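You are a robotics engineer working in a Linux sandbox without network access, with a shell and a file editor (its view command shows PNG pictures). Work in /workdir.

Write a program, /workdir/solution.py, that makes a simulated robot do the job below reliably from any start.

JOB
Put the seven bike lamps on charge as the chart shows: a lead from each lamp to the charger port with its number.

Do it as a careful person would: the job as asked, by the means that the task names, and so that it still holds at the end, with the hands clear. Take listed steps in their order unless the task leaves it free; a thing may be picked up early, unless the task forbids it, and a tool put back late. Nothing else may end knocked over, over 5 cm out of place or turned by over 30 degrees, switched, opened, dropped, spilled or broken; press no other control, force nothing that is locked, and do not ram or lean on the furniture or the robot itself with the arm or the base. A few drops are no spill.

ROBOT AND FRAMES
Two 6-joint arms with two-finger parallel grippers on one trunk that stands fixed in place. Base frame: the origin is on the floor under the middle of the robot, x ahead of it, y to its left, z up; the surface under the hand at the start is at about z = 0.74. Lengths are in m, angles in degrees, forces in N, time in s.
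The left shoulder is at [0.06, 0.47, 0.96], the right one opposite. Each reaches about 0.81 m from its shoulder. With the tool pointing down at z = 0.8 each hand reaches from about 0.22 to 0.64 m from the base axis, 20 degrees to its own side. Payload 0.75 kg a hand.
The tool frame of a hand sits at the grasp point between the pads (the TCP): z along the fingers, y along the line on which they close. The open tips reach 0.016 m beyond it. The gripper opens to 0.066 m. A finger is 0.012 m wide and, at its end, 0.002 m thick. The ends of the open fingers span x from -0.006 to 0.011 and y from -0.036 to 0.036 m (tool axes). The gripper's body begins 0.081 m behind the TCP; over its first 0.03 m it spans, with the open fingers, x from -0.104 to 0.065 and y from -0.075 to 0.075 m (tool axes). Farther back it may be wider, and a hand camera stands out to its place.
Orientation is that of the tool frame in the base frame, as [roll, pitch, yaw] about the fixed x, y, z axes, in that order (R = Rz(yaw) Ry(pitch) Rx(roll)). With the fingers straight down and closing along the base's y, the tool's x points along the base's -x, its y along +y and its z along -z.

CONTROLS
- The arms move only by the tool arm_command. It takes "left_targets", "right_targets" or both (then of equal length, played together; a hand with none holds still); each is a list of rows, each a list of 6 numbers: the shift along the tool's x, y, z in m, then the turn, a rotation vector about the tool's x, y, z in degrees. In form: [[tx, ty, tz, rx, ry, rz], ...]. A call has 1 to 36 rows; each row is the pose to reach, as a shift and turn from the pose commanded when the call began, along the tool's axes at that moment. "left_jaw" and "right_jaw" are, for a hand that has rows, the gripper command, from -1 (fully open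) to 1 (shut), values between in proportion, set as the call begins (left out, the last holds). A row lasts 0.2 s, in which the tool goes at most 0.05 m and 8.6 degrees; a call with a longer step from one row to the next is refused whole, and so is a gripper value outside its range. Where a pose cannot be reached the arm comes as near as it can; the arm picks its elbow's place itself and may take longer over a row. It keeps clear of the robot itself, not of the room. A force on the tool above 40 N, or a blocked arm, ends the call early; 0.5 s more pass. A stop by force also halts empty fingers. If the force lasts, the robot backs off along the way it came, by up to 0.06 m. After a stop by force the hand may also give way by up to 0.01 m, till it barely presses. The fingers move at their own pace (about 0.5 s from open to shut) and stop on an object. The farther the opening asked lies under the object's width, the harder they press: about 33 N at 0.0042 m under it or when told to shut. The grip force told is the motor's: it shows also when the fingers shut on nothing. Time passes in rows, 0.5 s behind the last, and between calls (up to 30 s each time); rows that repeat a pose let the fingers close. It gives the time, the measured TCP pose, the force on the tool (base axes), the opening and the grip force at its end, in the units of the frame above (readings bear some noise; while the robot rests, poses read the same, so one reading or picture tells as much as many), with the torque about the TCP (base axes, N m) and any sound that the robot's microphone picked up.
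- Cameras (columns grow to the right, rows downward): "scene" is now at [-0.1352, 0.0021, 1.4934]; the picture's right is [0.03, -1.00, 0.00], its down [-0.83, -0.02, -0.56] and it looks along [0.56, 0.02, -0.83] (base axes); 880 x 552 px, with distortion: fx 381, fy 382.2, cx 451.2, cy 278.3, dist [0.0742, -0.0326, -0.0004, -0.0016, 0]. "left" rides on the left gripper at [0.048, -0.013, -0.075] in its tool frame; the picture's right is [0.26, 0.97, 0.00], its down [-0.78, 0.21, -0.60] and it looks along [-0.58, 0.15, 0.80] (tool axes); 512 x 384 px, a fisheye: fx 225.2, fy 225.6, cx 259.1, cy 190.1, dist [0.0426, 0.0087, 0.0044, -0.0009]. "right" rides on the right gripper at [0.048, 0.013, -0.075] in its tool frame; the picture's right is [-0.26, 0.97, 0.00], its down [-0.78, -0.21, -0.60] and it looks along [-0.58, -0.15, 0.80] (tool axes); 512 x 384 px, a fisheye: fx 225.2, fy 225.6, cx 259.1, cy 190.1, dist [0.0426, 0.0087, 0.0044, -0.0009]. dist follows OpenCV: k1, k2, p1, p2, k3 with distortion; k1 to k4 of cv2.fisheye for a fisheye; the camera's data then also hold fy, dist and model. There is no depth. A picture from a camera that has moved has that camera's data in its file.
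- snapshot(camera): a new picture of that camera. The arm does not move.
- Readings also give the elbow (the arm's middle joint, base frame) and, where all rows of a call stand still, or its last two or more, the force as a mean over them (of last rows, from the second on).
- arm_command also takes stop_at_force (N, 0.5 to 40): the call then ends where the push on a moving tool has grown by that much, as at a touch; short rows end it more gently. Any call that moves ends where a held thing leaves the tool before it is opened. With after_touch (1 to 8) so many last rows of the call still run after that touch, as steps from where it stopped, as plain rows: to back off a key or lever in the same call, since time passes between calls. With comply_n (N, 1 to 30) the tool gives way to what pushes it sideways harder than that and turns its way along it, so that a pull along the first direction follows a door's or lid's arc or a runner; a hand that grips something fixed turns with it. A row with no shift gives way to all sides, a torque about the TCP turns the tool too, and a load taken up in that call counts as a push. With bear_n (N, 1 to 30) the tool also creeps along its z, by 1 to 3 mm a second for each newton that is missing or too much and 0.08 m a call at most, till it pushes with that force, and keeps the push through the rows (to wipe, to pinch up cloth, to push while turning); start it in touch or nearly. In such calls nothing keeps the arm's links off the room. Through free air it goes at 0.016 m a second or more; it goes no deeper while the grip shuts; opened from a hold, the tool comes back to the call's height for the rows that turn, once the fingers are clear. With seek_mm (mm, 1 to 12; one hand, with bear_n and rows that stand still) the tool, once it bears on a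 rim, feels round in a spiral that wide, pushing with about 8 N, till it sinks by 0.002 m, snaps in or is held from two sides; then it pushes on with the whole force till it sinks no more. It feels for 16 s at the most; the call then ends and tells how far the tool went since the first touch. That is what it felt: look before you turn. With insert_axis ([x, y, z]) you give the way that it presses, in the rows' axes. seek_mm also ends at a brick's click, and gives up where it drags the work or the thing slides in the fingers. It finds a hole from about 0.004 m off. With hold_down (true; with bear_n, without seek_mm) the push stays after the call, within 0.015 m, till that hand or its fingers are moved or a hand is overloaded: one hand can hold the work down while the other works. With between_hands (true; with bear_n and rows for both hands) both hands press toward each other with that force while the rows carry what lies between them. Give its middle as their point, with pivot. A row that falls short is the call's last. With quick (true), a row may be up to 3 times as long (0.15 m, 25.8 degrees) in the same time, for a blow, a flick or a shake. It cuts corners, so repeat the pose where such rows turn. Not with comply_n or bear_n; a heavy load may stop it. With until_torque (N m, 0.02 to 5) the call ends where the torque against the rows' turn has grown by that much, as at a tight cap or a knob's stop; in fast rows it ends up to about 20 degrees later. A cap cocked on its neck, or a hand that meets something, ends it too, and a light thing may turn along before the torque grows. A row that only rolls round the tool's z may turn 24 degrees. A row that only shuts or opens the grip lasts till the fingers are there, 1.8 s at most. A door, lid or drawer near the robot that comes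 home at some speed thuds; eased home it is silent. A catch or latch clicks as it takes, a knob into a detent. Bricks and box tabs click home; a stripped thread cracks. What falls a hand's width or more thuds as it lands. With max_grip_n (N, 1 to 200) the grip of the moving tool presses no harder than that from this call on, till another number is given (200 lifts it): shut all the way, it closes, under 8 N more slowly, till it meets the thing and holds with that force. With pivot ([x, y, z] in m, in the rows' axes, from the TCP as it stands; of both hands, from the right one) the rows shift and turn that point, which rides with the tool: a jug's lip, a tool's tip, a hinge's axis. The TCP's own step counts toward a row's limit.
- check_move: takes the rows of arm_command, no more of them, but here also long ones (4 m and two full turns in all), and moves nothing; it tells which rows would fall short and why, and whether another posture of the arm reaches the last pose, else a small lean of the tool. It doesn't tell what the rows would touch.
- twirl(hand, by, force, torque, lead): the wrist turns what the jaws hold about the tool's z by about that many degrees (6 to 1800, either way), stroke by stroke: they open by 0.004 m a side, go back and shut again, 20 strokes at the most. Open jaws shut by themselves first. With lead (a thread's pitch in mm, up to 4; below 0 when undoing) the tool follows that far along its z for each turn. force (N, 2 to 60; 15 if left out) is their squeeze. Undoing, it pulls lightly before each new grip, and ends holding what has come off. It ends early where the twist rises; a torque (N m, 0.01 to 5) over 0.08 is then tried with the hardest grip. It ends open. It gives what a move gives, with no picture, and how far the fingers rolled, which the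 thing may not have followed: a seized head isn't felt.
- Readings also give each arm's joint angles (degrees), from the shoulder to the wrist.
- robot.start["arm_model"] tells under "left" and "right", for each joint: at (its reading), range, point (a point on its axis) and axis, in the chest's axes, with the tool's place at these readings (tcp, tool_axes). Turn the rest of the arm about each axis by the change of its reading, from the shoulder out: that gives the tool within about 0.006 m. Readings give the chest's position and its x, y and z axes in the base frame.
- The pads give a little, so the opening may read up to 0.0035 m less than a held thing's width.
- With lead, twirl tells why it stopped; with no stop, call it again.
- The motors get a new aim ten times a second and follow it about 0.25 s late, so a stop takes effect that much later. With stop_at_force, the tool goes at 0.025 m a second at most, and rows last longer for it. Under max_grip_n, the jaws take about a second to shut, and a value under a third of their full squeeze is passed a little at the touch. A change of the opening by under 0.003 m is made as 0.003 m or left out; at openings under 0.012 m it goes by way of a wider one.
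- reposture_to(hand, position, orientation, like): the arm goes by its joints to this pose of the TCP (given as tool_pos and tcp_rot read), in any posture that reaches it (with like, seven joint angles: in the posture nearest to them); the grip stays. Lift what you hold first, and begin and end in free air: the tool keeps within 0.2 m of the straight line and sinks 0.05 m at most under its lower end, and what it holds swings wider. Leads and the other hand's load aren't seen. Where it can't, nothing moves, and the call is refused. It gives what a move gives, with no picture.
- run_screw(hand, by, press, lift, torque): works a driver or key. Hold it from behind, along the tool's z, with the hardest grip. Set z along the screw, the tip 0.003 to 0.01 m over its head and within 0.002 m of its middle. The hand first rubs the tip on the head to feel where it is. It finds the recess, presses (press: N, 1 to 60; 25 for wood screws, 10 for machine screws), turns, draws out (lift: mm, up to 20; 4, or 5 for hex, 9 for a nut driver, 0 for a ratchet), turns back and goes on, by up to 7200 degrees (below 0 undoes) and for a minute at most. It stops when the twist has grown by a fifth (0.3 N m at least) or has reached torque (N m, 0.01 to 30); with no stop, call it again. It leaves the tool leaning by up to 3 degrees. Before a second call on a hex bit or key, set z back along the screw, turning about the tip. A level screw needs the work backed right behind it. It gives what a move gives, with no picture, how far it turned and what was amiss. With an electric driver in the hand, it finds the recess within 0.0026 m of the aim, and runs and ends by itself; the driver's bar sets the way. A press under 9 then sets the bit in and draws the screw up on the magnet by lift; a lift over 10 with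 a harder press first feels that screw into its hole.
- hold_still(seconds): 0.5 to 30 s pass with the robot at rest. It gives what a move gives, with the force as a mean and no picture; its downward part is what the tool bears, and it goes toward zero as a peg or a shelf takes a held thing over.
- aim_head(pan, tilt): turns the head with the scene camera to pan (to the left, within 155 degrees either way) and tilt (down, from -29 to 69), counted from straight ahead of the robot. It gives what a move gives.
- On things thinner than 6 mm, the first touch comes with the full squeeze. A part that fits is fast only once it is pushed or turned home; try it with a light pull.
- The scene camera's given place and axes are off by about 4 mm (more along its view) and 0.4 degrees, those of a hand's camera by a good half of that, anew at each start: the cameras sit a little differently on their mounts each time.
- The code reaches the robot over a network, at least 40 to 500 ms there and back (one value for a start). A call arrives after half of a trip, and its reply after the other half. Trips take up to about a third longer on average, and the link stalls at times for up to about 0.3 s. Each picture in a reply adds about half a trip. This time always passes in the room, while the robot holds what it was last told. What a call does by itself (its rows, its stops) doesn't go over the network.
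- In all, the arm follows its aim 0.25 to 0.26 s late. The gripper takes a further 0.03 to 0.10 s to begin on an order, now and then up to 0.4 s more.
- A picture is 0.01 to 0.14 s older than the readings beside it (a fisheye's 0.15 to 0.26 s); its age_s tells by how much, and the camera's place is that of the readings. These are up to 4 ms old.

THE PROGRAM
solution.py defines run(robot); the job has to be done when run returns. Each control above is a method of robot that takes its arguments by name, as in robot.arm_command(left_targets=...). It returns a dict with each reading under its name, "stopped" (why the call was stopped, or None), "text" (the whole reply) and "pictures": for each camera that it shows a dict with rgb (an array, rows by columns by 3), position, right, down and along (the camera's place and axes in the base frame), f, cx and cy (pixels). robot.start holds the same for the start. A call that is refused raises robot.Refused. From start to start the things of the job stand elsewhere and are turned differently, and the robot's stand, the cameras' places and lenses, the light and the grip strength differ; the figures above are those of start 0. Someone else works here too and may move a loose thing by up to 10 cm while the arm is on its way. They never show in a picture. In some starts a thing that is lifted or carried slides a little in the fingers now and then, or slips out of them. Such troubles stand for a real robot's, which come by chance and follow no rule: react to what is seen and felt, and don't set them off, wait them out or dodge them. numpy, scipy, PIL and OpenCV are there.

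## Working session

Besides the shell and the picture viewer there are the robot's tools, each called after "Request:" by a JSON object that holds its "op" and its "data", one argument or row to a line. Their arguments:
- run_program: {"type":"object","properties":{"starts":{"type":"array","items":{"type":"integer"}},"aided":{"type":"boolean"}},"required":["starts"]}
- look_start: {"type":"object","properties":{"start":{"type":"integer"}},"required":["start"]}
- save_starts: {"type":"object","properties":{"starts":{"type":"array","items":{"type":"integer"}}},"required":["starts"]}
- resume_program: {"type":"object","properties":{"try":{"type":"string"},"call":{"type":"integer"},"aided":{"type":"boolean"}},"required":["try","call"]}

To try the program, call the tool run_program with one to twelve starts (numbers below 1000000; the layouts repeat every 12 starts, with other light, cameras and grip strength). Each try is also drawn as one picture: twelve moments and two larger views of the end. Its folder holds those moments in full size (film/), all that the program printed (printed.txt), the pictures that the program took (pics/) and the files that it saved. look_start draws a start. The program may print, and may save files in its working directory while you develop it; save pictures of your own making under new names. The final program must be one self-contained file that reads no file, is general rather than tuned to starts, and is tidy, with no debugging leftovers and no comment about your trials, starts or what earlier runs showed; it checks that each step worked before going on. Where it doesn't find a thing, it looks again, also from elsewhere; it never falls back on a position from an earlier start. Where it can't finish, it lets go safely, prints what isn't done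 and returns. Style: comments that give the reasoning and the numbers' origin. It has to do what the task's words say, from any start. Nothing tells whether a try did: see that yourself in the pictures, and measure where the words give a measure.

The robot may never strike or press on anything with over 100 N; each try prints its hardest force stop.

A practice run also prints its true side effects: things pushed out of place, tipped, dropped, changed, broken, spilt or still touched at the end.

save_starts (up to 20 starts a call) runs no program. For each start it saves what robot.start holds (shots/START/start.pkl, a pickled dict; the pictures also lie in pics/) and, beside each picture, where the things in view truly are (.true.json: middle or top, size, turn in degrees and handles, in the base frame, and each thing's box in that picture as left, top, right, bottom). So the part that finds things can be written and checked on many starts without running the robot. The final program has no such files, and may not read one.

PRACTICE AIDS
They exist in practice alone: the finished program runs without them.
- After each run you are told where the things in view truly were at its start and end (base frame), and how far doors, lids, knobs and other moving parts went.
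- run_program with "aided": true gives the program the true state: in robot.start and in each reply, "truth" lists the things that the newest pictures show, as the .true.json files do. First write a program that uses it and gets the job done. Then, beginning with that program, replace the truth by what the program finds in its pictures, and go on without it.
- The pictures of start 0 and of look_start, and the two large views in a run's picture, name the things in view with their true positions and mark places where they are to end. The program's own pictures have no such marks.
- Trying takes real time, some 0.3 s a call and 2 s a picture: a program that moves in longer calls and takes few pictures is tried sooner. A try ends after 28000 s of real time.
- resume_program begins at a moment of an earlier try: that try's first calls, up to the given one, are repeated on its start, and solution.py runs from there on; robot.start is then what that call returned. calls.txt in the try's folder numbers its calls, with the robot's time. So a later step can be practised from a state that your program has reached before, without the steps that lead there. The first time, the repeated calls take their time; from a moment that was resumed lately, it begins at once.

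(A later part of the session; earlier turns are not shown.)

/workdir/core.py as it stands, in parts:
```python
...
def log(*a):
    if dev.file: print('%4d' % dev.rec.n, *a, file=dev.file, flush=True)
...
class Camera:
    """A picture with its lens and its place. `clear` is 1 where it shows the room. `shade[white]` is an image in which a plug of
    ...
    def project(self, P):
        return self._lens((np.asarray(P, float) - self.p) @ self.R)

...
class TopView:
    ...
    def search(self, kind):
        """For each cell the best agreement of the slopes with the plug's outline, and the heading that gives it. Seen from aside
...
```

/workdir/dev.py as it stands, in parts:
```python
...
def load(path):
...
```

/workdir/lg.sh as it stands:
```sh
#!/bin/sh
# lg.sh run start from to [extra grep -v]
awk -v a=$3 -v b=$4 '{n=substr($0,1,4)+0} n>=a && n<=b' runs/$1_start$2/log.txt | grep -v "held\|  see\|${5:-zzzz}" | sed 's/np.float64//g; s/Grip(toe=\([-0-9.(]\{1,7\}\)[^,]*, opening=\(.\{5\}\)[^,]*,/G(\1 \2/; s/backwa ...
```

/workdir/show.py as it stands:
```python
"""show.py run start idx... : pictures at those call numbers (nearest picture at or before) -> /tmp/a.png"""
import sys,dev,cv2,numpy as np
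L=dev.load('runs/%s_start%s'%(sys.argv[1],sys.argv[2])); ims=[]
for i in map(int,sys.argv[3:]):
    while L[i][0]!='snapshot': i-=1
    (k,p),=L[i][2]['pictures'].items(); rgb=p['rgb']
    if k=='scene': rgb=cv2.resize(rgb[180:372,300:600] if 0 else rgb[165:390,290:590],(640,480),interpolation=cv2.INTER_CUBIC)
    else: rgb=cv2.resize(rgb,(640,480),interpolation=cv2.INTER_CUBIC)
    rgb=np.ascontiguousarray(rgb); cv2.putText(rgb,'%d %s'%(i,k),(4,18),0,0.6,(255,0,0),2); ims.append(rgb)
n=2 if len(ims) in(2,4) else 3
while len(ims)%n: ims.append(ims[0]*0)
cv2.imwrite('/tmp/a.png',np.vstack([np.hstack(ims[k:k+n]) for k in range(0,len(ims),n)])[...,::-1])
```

View /tmp/a.png

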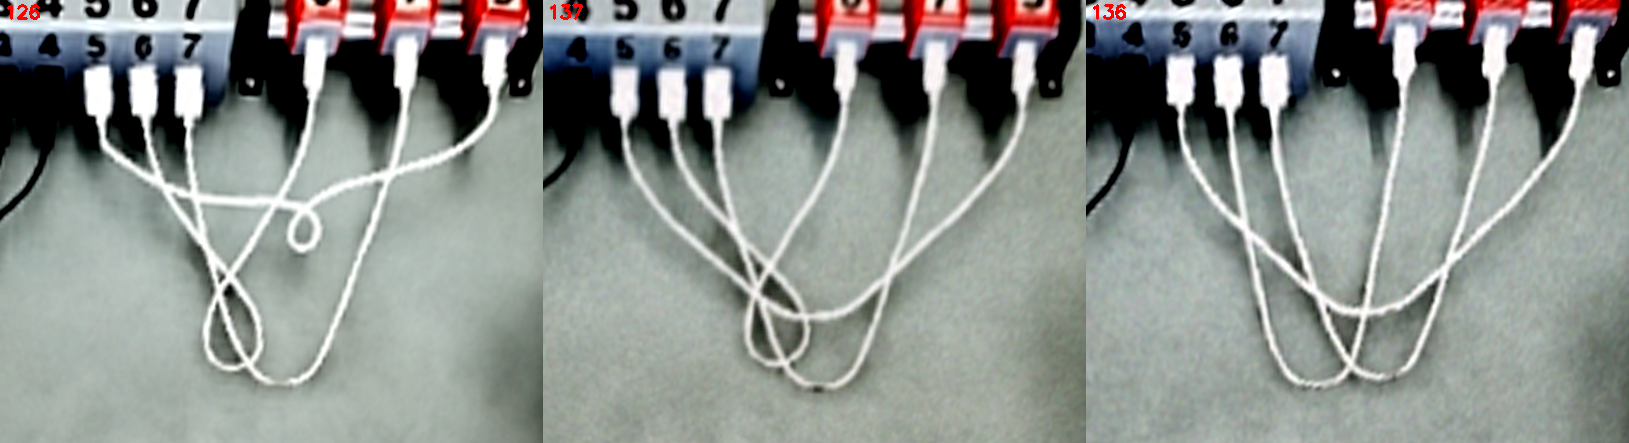

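```bash
cd /workdir; python - <<'EOF'
import glob,re,numpy as np,collections
for f in sorted(glob.glob('runs/02[36]_*/log.txt')):
    on=0; H=collections.defaultdict(list); last=''
    for l in open(f):
        if l[5:].startswith('CHECK'): on=1
        if 'DOUBT' in l: on=2
        if '== conn' in l: on=0
        if 'SEEK' in l or 'DRIVE' in l or 'PROBE' in l: last=l.split()[1]+(l.split()[2] if 'DRIVE' in l else '')+('!' if 'snap' in l else '')
        m=re.search(r'sitting (.*) (\d+) match ([\d.]+) \[(.*)\]',l)
        if m:
            x=np.array(m[4].split(),float); o=x[0]+15*np.radians(max(abs(x[4])-2,0))
            if float(m[3])>.5: H[int(m[2])].append((['','C','D'][on]+(last if on!=1 else ''),o))
            last=''
    for k,v in H.items():
        if max(o for _,o in v)>1.25: print(f[5:17],k,' '.join('%s:%.1f'%e for e in v))
EOF
```

```text
023_start115 10 DRIVE20!:1.6 C:1.3
023_start116 11 DRIVE11!:1.3 C:0.7
023_start117 0 DRIVE11!:0.3 D:1.4
023_start117 1 DRIVE17!:1.7 C:3.4 D:2.0 DDRIVE26:0.3
023_start117 7 DRIVE11!:1.0 C:1.3
023_start117 3 DRIVE14!:1.2 C:1.4
023_start117 12 DRIVE23!:1.6 C:1.7
023_start118 6 DRIVE11!:0.8 C:1.3
023_start119 9 SEEK!:0.1 C:1.4
023_start119 5 DRIVE26:3.2 DRIVE11!:0.1 C:0.8
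023_start120 10 DRIVE20!:0.3 C:1.5
023_start120 9 SEEK!:0.3 C:2.8 D:1.5
023_start120 8 SEEK!:0.5 C:1.4
023_start122 6 DRIVE11!:1.1 C:1.4
023_start122 12 DRIVE11!:1.6 C:1.6
023_start122 13 DRIVE11!:1.6 C:1.3
023_start123 3 DRIVE11!:1.6 :1.2 DRIVE11!:0.4 C:0.5
023_start123 12 DRIVE14!:1.0 C:3.7 D:0.4
023_start123 13 DRIVE11!:1.2 C:3.2 D:3.2 DDRIVE26:1.1
023_start123 4 DRIVE11!:1.3 C:0.6
023_start124 0 DRIVE14!:0.4 D:5.5 DDRIVE26:0.7
023_start125 3 DRIVE14!:1.0 C:1.4
023_start125 9 DRIVE26:3.3 DRIVE11!:0.8 C:1.0
026_start127 10 SEEK!:0.8 C:1.4
026_start127 13 DRIVE11!:1.3 C:0.5
026_start127 4 DRIVE26:1.6 DRIVE11!:0.1 C:0.5
026_start128 3 DRIVE11!:0.9 C:1.3
026_start129 6 DRIVE11!:1.5 C:1.5
026_start130 0 DRIVE11!:0.9 D:1.4
026_start130 3 DRIVE11!:1.4 C:1.4
026_start132 6 DRIVE20!:1.2 C:1.3
026_start133 10 DRIVE26:3.9 DRIVE14!:0.2 C:1.1
026_start134 5 DRIVE26:1.3 DRIVE11!:0.2 C:0.4
026_start134 4 DRIVE26:1.0 :0.8 C:1.4
026_start135 6 DRIVE17!:2.0 C:1.4
026_start136 5 DRIVE11!:0.6 C:1.3
026_start137 12 DRIVE11!:0.4 C:1.5
026_start137 13 SEEK!:0.9 C:1.7
```

```bash
cd /workdir; grep -B6 -A3 "STOP.*[fF]orce" runs/026_start133/log.txt runs/026_start137/log.txt | grep -v "SEEK\|held" | cut -c1-220 | sed 's/runs.026_start//; s/.log.txt//' | head -40;  grep -h "STOP" runs/026_*/log.txt | cut -c6-70 | sed 's/[0-9.]\+/N/g' | sort | uniq -c; grep -c SHORT runs/026_*/log.txt
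```

```text
133- 124   see [-2.4  0.8 -0.2] [4, 5, 9, 18, 19] t 187.0
133- 125   pull 1 [9.4 0.5 7.6]
133- 127   see [24.8 -3.5  0.7] [5, 6, 15, 19] t 190.4
133- 131   see [ 1.  -2.1  0.2] [4, 5, 6, 9, 18, 19] t 195.2
133: 132    STOP left stopped in row 3 (left hand): the force on the tool passed its limit at 40 N (the readings are from after the 
133- 133   see [-7.4  0.1  0.5] [4, 5, 9, 18] t 210.3
--
137- 320 view 0.438 -0.344 be(438,-343,-37)0.90 rd(423,-384,-18)0.87 we(393,-260,22)0.93 st(392,-259,24)0.84 st(402,-96,-22)0.66 st(392,-259,24)0.85
137- 320 ready? black wide [array([ 438.5, -343.5,  -37.3]), array([ 422.6, -384.5,  -18.4])] False True False
137- 320 -- shift ['black wide', 'round'] None t 603.5
137- 323 view 0.389 0.080 st(404,-80,-17)0.63
137- 326 hover right black wide Grip(toe=0.005, opening=0.027000000000000003, lean=26, backward=False) match 0.72 [ 0.6 -1.5  2.9] at [ 439.1 -344.9  -34.5] [0. 0.] []
137- 326    clear [ 0.   0.   0.   0.   0.   0.   0.   0.   0.   0.   0.   0.   0.   0.   0.   0.   0.   0.  52.2 41.3 34.5] Grip(toe=np.float64(0.005), opening=0.032, lean=26, backward=False)
137: 329    STOP right stopped in row 2 (right hand): the force on the tool passed its limit at 43 N (the readings are from after the
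137- 329 take off [-10.5   4.5  -6.1] dz 10.1 gap 8.5
137- 329 spot 11.7 [399.4  48.    0. ]
137- 330 HOIST black wide 0 True
     46    STOP left stopped in row N (left hand): it sank and bears agai
      1    STOP left stopped in row N (left hand): the force on the tool 
      2    STOP right stopped in row N (right hand): it sank and bears ag
      3    STOP right stopped in row N (right hand): the arm was blocked
      5    STOP right stopped in row N (right hand): the arm was blocked 
      1    STOP right stopped in row N (right hand): the force on the too
runs/026_start126/log.txt:0
runs/026_start127/log.txt:0
runs/026_start128/log.txt:0
runs/026_start129/log.txt:0
runs/026_start130/log.txt:0
runs/026_start131/log.txt:0
runs/026_start132/log.txt:0
runs/026_start133/log.txt:0
runs/026_start134/log.txt:0
runs/026_start135/log.txt:0
runs/026_start136/log.txt:0
runs/026_start137/log.txt:0
```

```bash
cd /workdir; W=170 ./lg.sh 026 137 28 490 "view\|DRIVE\|PROBE\|SEEK\|sitting\|HEARD\|lean \|plan\|clear\|again\|STOP"
```

```text
  28 ports [2 1 4 3 6 7 5] leads [('black wide', array([447.3, 151.8])), ('round', array([452.2, 110.8])), ('black wide', array([402.6,  54. ])), ('round', array([410.8, 
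  28 ROOM white wide stray 0.5107118060006333 [array([442.5, 238.8,  11.5]), array([451.4, 197.5,  11.2])]
  30 -- shift ['white wide', 'small flat'] 0.5107118060006333 t 46.2
  34 hover left white wide G(0.005 0.027 lean=10, False) match 0.96 [-0.8  0.4  0.3] at [443.  239.2  11.8] [0. 0.] [1, 7, 9]
  37 take off [-1.1 -0.7 -0. ] dz 0.2 gap 16.8
  37 spot 0.3 [439.4 540.    0. ]
  38 HOIST white wide 0 True
  46 ROOM white wide  -0.04428566688578655 [array([469.8,  44.6,   0.3]), array([470. ,   3.8,   8.5])]
  48 -- shift ['white wide', 'small flat'] -0.04428566688578655 t 90.4
  51 hover right small flat G(0.005 0.022 lean=26, False) match 0.94 [-0.2  0.1 -1.4] at [470.1   4.4   6.3] [0. 0.] [3, 10, 12, 13, 17]
  54 take off [-2.9  3.5 -0.8] dz 2.0 gap 11.8
  54 spot 0.7 [439.4 -96.    0. ]
  55 HOIST small flat 0 True
  68    moved black wide [446.7 151.8  22.1] [450.7 150.   61.8] 0.89
  68    moved round [451.2 110.4  23.6] [462.5  23.6  50.6] 0.87
  68    moved black wide [401.7  54.4   8. ] [423.6  54.8  49.7] 0.61
  68    moved small flat [439.4 -96.    0. ] [ 446.6 -101.4  -31.4] 0.85
  70    moved round [410.7  12.9   7.6] [496.8  68.   80.3] 0.73
  70 ROOM black wide  -0.012285891518104788 [array([423.6,  54.8,  49.7]), array([496.8,  68. ,  80.3])]
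  72 -- shift ['black wide', 'round'] -0.012285891518104788 t 141.8
  75 hover right black wide G(0.005 0.027 lean=26, False) match 0.54 [-0.2  0.4  0.2] at [423.4  55.5  50.3] [0. 0.] [0, 4, 5, 6, 10, 14, 19]
  78 take off [-3.2 -0.1  1.4] dz 0.1 gap 16.9
  78 spot 17.7 [ 439.4 -348.   -35. ]
  79 HOIST black wide 0 True
  90    moved round [462.6  23.6  50.9] [496.9  66.9  79.4] 0.87
  93    moved round [ 434.4 -403.     0. ] [ 422.7 -384.5  -20.2] 0.86
 101    NOT FOUND white wide [434.4 -41.    0. ]
 104 ready? black wide [array([450.4, 148.2,  66.6]), array([497.2,  67.5,  80.3])] False True False
 104 -- shift ['black wide', 'round'] None t 210.6
 106 hover left black wide G(0.005 0.027 lean=18, False) match 0.70 [-0.4  0.   0. ] at [450.  148.3  66.6] [0. 0.] [0, 1, 9, 15]
 109 take off [ 1.3 -0.9 -1.1] dz 0.6 gap 16.9
 109 spot 3.2 [399.4 204.    0. ]
 110 HOIST black wide 0 True
 121    moved white wide [434.4 -41.    0. ] [460.8 117.4  50.5] 0.80
 121    moved small flat [ 449.1 -101.3  -38.5] [442.8 -70.6 -63.3] 0.89
 124    moved round [394.4 149.    0. ] [408.3 153.    0.5] 0.92
 124 ready? black wide [array([401.1, 205.6,  -2.8]), array([408.3, 153. ,   0.5])] False False False
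 126 hover left round G((0.0066 0.025 lean=16, False) match 0.81 [-0.2  0.1  0.3] at [408.1 153.1   0.7] [0. 0.] [5, 6, 10, 19]
 126 == connect black wide socket 2 attempt 0 t 260.8 real 1093
 130 hover left black wide G((0.008 0.032 lean=20, False) match 0.75 [ 0.1  0.1 -0.6] at [400.8 205.8  -3.5] [0. 0.] [5, 6, 9, 10, 19]
 133 take off [-1.1  0.7 -0.2] dz 0.5 gap 16.8
 150 == connect round socket 10 attempt 0 t 297.3 real 1354
 152    moved round [408.  152.9   0.5] [413.  144.9  66.8] 0.92
 154 hover left round G((0.0066 0.025 lean=16, False) match 0.79 [-0.5 -0.5 -0.3] at [412.5 144.4  66.4] [0. 0.] [0, 1, 8, 14]
 157 take off [-0.  -2.3 -0.2] dz 0.2 gap 10.4
 170 ROOM white wide  -0.04428566688578655 [array([462.1, 117.6,  50. ]), array([443.6, -71.9, -63.6])]
 172 -- shift ['white wide', 'small flat'] -0.04428566688578655 t 331.9
 175 hover right small flat G(0.005 0.022 lean=18, False) match 0.94 [-1.1 -0.2 -0.7] at [442.9 -72.7 -63.4] [0. 0.] [4, 5, 12, 13, 18]
 178 take off [ 2.9  2.9 -0.7] dz -0.3 gap 11.9
 178 spot 5.6 [399.4 -96.    0. ]
 179 HOIST small flat 0 True
 190    moved white wide [439.4 540.    0. ] [436.7 534.   -7.5] 0.94
 190 ready? black wide [array([476.1, 399.8,  -2.7]), array([473.6, 357.2,  -5.6])] False False False
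 190 == connect black wide socket 0 attempt 0 t 375.2 real 1847
 194 hover left black wide G((0.0049 0.032 lean=12, False) match 0.79 [-0.2  0.7 -0.7] at [476.  400.3  -4.2] [0. 0.] [9]
 197 take off [-1.6  1.5 -0.4] dz 0.7 gap 16.8
 214 == connect round socket 8 attempt 0 t 412.5 real 2086
 216    moved round [473.5 357.3  -6.4] [475.4 339.1  50.1] 0.90
 218 hover left round G((0.0066 0.025 lean=16, False) match 0.75 [-0.2 -0.1  0. ] at [475.1 339.   50.2] [0. 0.] [7, 9]
 221 take off [-0.5 -1.6 -0.6] dz 0.7 gap 10.4
 237 ready? black wide [array([ 483.9, -150.7,   -4.5]), array([ 480.3, -193.1,   -7.6])] False True False
 237 -- shift ['black wide', 'round'] None t 451.1
 241 hover right black wide G(0.005 0.027 lean=18, False) match 0.74 [-0.2 -0.5 -2.3] at [ 483.7 -151.2   -6.8] [0. 0.] [3, 4, 11, 18]
 244 take off [-2.1  1.3  0.7] dz -0.0 gap 16.9
 244 spot 13.8 [399.4  60.    0. ]
 245 HOIST black wide 0 True
 255    moved round [394.4   5.    0. ] [412.4  11.4  -3.6] 0.95
 255    moved white wide [394.4 -41.    0. ] [397.8 -27.2  20.6] 0.90
 255    moved small flat [399.4 -96.    0. ] [402.9 -96.6 -20.5] 0.92
 255 ready? black wide [array([399. ,  58.2,  -2.8]), array([412.4,  11.4,  -3.6])] False False False
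 258 hover left round G((0.0066 0.025 lean=16, False) match 0.77 [-1.  -0.3 -1. ] at [411.4  11.   -4.5] [0. 0.] [3, 11, 16, 17]
 258 == connect black wide socket 3 attempt 0 t 499.2 real 2469
 262 hover left black wide G((0.008 0.032 lean=28, False) match 0.74 [-0.2  0.2 -0.7] at [398.9  58.2  -3.5] [0. 0.] [1, 11, 14, 15, 16]
 265 take off [-2.   2.   0.6] dz 0.4 gap 16.8
 283 == connect round socket 9 attempt 0 t 536.5 real 2643
 285    moved round [412.3  10.8  -6. ] [430.1  -0.1  27. ] 0.89
 285 -- shift ['round'] None t 538.9
 288 hover right round G(0.005 0.020 lean=18, False) match 0.72 [-1.  -0.4 -1.4] at [429.1  -0.4  25.6] [0. 0.] [11, 16, 17]
 291 take off [-4.  -3.6  1.1] dz 0.2 gap 10.5
 291 spot 0.5 [379.4  32.    0. ]
 296 == connect round socket 9 attempt 1 t 558.8 real 2741
 298    moved round [379.4  32.    0. ] [399.6  -5.3 -17.3] 0.93
 298    moved white wide [397.2 -27.5  20.5] [404.3 -79.  -13.7] 0.86
 301 hover left round G((0.0066 0.025 lean=16, False) match 0.81 [ 1.2 -6.9 -4.8] at [400.8 -12.2 -22.1] [0. 0.] [4, 5, 9, 15, 18, 19]
 304 take off [-0.4  3.   0.3] dz -0.2 gap 10.5
 320 ready? black wide [array([ 438.5, -343.5,  -37.3]), array([ 422.6, -384.5,  -18.4])] False True False
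 320 -- shift ['black wide', 'round'] None t 603.5
 326 hover right black wide G(0.005 0.027 lean=26, False) match 0.72 [ 0.6 -1.5  2.9] at [ 439.1 -344.9  -34.5] [0. 0.] []
 329 take off [-10.5   4.5  -6.1] dz 10.1 gap 8.5
 329 spot 11.7 [399.4  48.    0. ]
 330 HOIST black wide 0 True
 338    tip 1 [  1.2 -27.8  -0.4]
 344    moved small flat [ 407.2 -300.7   20.8] [ 413.7 -296.9   19.1] 0.82
 353    NOT FOUND black wide [399.4  48.    0. ]
 362    moved round [394.4  -7.    0. ] [375.7 -78.5 -18.5] 0.64
 362 ready? black wide [array([399.4,  48. ,   0. ]), array([375.7, -78.5, -18.5])] True False False
 362 -- shift ['black wide', 'round'] None t 687.2
 368 hover right round G(0.005 0.020 lean=18, False) match 0.53 [-2.   0.4  1.5] at [373.7 -78.1 -17. ] [0. 0.] [1, 11, 15]
 378    NOT FOUND black wide [399.4  48.    0. ]
 381    moved black wide [399.4  48.    0. ] [ 446.4 -341.1  -21.2] 0.72
 381 ready? black wide [array([ 446.4, -341.1,  -21.2]), array([376.4, -79.1, -18.9])] True True False
 381 -- shift ['black wide', 'round'] None t 722.0
 387 hover right black wide G(0.005 0.027 lean=18, False) match 0.75 [-0.   0.7 -7.1] at [ 446.4 -340.4  -28.3] [0. 0.] [12]
 390 take off [0.3 2.2 0.3] dz -0.3 gap 16.8
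 390 spot 10.0 [399.4  48.    0. ]
 391 HOIST black wide 0 True
 401    moved round [394.4  -7.    0. ] [408.5   7.   -2. ] 0.79
 401    moved small flat [ 413.7 -296.9   19.1] [ 408.7 -299.8   19.8] 0.92
 403    moved black wide [399.4  48.    0. ] [400.1  44.1 -19.5] 0.93
 403 == connect black wide socket 1 attempt 0 t 773.5 real 3504
 408 hover left black wide G((0.0075 0.032 lean=18, False) match 0.78 [ 0.8 -0.3  2.5] at [400.6  43.3 -15.9] [0. 0.] [4, 16, 17, 18]
 411 take off [-2.8  1.2  0.6] dz 0.3 gap 16.9
 429 == connect round socket 7 attempt 0 t 816.2 real 3710
 431    moved round [409.6   6.5  -6.2] [417.   -2.7  -5.9] 0.92
 433 hover left round G((0.0075 0.025 lean=18, False) match 0.84 [-1.1  0.2  1.3] at [415.9  -2.5  -4.6] [0. 0.] [4, 12, 17, 18]
 436 take off [-1.1 -0.4  0.2] dz 0.1 gap 10.4
 452 ready? white wide [array([403.1, -78.3, -12.6]), array([402.7, -96.9, -21. ])] False False False
 452 == connect small flat socket 11 attempt 0 t 865.9 real 3964
 456 hover right small flat G((0.0066 0.027 lean=16, False) match 0.86 [-4.1  1.1 -1.5] at [402.5 -97.3 -21. ] [0. 0.] [11]
 459 take off [-3.2  6.5 -8.8] dz 9.3 gap 0.0
 461 == connect small flat socket 11 attempt 1 t 879.0 real 4002
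 465 hover right small flat G((0.0066 0.027 lean=16, False) match 0.98 [0.5 0.3 2.5] at [402.  -97.9 -25.4] [0. 0.] [11, 12, 17]
 468 take off [-2.5  2.9 -2.6] dz 3.2 gap 11.9
 485 == connect white wide socket 5 attempt 0 t 912.6 real 4152
 487    moved white wide [403.  -78.2 -12.4] [415.4 -84.2  81.8] 0.92
 489 hover right white wide G((0.008 0.032 lean=20, False) match 0.96 [-0.1  2.2  0.1] at [415.3 -82.   82. ] [0. 0.] [15]
```

```bash
cd /workdir; python show.py 026 137 28 51 62 68 75 86 320 326 339
```

```text
(no output)
```

View /tmp/a.png

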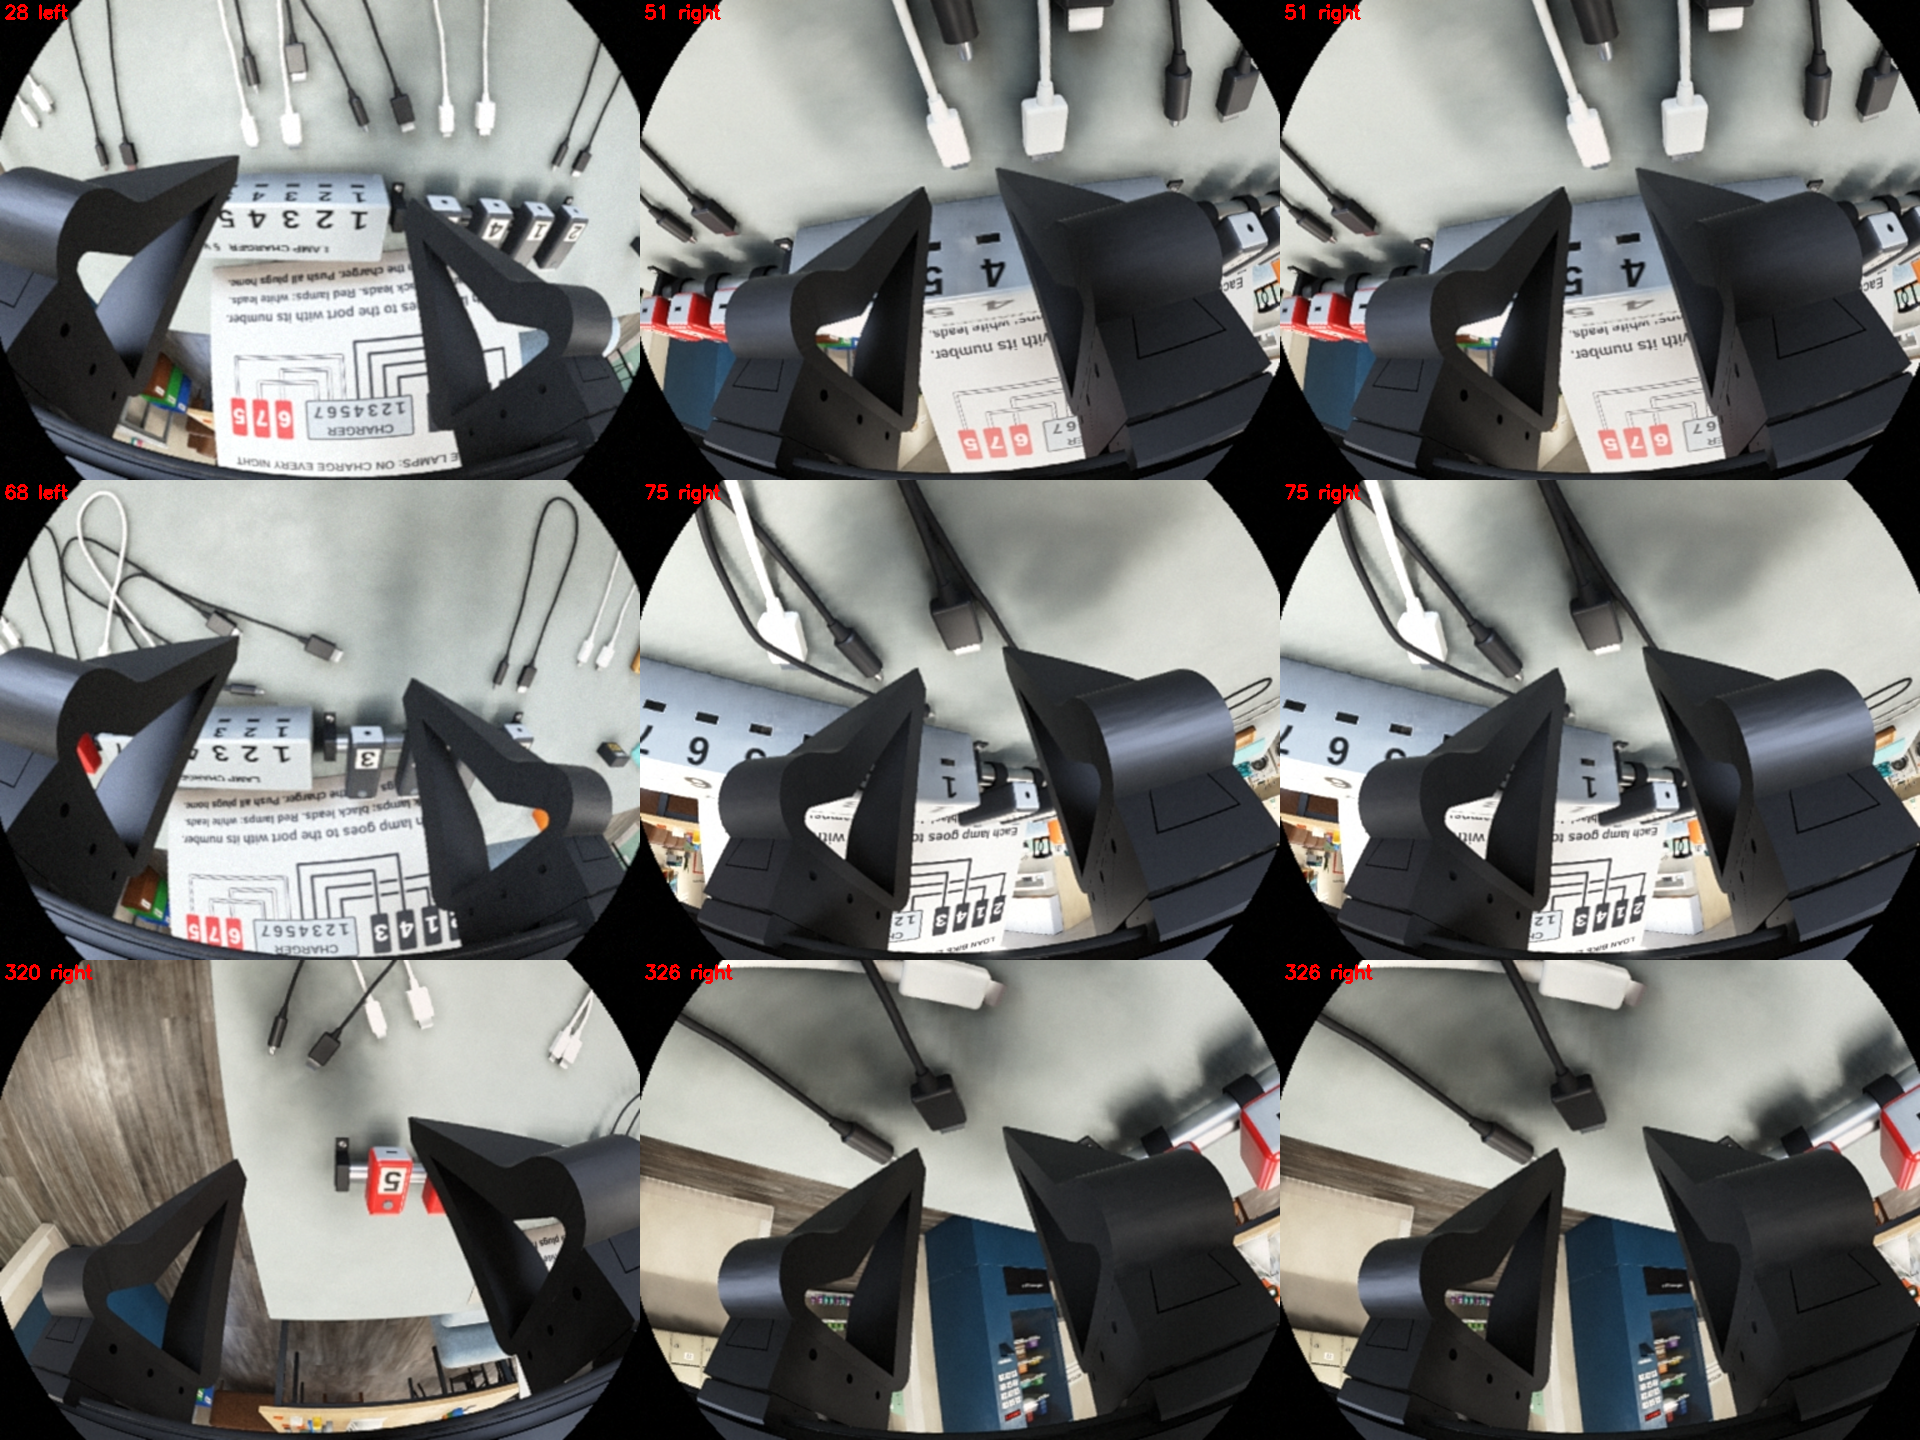

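```bash
cd /workdir; python - <<'EOF'
import dev as D, numpy as np
L=D.load('runs/026_start137')
for i in list(range(325,339))+[457,458,459]:
    n,k,r,_=L[i]
    if n=='arm_command':
        h='left' if 'left_targets' in k else 'right'
        print(i,len(k[h+'_targets']),k.get(h+'_jaw'),r[h+'_tool_pos'],r[h+'_wrist_force'],r[h+'_finger_gap'],r.get(h+'_grip_force'),str(r['stopped'])[:150],r.get('heard'))
L=D.load('runs/026_start133')
for i in range(119,136):
    n,k,r,_=L[i]
    if n=='arm_command':
        h='left' if 'left_targets' in k else 'right'
        print(i,len(k[h+'_targets']),{a:b for a,b in k.items() if 'targ' not in a and 'axis' not in a},r[h+'_tool_pos'],r[h+'_wrist_force'],r[h+'_finger_gap'],str(r['stopped'])[:250],r.get('heard'))
EOF
W=150 ./lg.sh 026 133 112 140
```

```text
325 11 0.030303030303030276 [0.4377, -0.3385, 0.7894] [-2.7, -0.7, 1.3] 0.0321 0.1 None None
327 3 0.030303030303030276 [0.4417, -0.3419, 0.7746] [0.9, 0.5, 1.6] 0.0321 0.0 None None
328 6 None [0.4432, -0.3406, 0.7661] [-7.0, 0.3, 25.3] 0.0326 2.0 None None
329 3 1.0 [0.4443, -0.347, 0.7672] [1.2, 1.5, 0.5] 0.0085 0.1 stopped in row 2 (right hand): the force on the tool passed its limit at 43 N (the readings are from after the stop); the commanded pose is now the me None
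330 2 None [0.4298, -0.3327, 0.7832] [3.2, 2.8, -3.4] 0.0085 0.1 None None
331 26 None [0.4353, -0.3678, 1.2144] [-4.6, -0.4, -4.2] 0.0085 0.0 None None
332 26 None [0.4484, -0.0069, 1.2455] [-2.2, -5.6, -3.5] 0.0085 0.1 None None
333 12 None [0.4498, -0.0065, 1.2423] [-0.6, 0.4, 1.1] 0.0085 0.1 None None
334 30 None [0.3949, 0.0438, 0.7788] [-3.8, -7.1, 1.0] 0.0085 0.0 None None
335 5 None [0.395, 0.0446, 0.7578] [-3.8, -6.7, 1.8] 0.0085 0.1 None None
336 3 0.3939393939393939 [0.3956, 0.0449, 0.7579] [-3.3, -6.6, 1.5] 0.0195 0.1 None None
337 4 None [0.3942, 0.0413, 0.7579] [5.0, 8.0, -1.7] 0.0196 0.6 None None
338 12 None [0.3963, 0.0169, 0.766] [4.7, 7.9, -2.9] 0.0195 0.1 None None
457 3 0.18181818181818177 [0.3976, -0.098, 0.7717] [0.6, 0.6, 1.9] 0.027 0.1 None None
458 5 None [0.3984, -0.0969, 0.7666] [-7.4, -6.7, 21.9] 0.0255 0.0 None None
459 3 1.0 [0.3994, -0.0925, 0.7667] [-1.1, -0.2, 14.6] 0.0 22.5 None None
119 7 {} [0.4945, 0.0723, 0.7822] [-5.6, 4.6, 1.3] 0.0169 None None
120 4 {} [0.4994, 0.0741, 0.784] [-4.7, 5.0, 0.4] 0.0169 None None
122 9 {'bear_n': 6} [0.5028, 0.0709, 0.7827] [-11.7, 10.0, 5.0] 0.0169 None None
123 3 {'stop_at_force': 0.5} [0.5029, 0.0709, 0.7827] [2.3, -2.5, 4.3] 0.0169 stopped in row 2 (left hand): the force on the tool changed by as much as was asked; the commanded pose now lies on the row's line, as far along as the tool got None
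125 5 {} [0.4912, 0.0709, 0.7751] [6.2, -6.3, -1.1] 0.0169 None None
126 6 {} [0.4758, 0.0748, 0.7819] [-4.5, 5.5, 0.7] 0.0169 None None
128 5 {} [0.4866, 0.0747, 0.7831] [-4.5, 4.5, 1.4] 0.0169 None None
129 7 {} [0.4952, 0.0731, 0.7821] [-5.2, 5.0, 0.7] 0.0169 None None
130 3 {} [0.4994, 0.0741, 0.7826] [-3.1, 3.6, 0.7] 0.0169 None None
132 3 {'bear_n': 14, 'seek_mm': 3} [0.5088, 0.0713, 0.7831] [-5.8, 6.1, 3.3] 0.0168 stopped in row 3 (left hand): the force on the tool passed its limit at 40 N (the readings are from after the stop); the commanded pose is now the measured one None
134 10 {} [0.5094, 0.0712, 0.7826] [-14.8, 3.1, 4.7] 0.0169 None snap
135 3 {} [0.5093, 0.0712, 0.7827] [-7.5, 6.8, 0.5] 0.0169 None None
 114 take off [-2.4  4.6 -0.4] dz 0.8 gap 16.9
 123   PROBE no [-1.7  1.6  0.3] 3.5s
 125   pull 1 [9.4 0.5 7.6]
 132    STOP left stopped in row 3 (left hand): the force on the tool passed its limit at 40 N (the readings are from after the 
 132   SEEK no [-7.4  0.6  0.9] 15.1s
 134    HEARD snap
 134   DRIVE 11 snap [-8.9 -0.1  0.2] [-14.8, 3.1, 4.7] up -0.5
 138   sitting black wide 1 match 0.74 [-0.   0.2 -0.  -1.2  0.2]
 140 plan [('b', 0.08, 2), ('b', 0.04, 3), ('b', -0.13, 4), ('w', -0.04, 6), ('w', -0.23, 7), ('w', 0.53, 5)]
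 140 == connect round socket 7 attempt 0 t 218.2 real 864
```

```bash
cd /workdir; python - <<'EOF'
import dev as D,cv2,numpy as np, core as c
ims=[]
for s in (126,130,133,137):
    L=D.load('runs/026_start%d'%s)
    p=[e[2]['pictures']['scene'] for e in L if e[0]=='snapshot' and 'scene' in e[2]['pictures']][0]
    cam=c.Camera(p); X,Y=np.meshgrid(np.arange(.8,.1,-.0018),np.arange(.9,-.7,-.0018),indexing='ij')
    uv=cam.project(np.stack([X,Y,X*0+.74],-1)).astype(np.float32); im=np.ascontiguousarray(cv2.remap(p['rgb'],uv,None,cv2.INTER_CUBIC))
    for y in (-.45,-.4,.55,.6): u=int((.9-y)/.0018); cv2.line(im,(u,0),(u,400),(255,0,0),1)
    ims.append(im)
cv2.imwrite('/tmp/a.png',np.vstack([np.hstack(ims[:2]),np.hstack(ims[2:])])[...,::-1])
EOF
```

```text
(no output)
```

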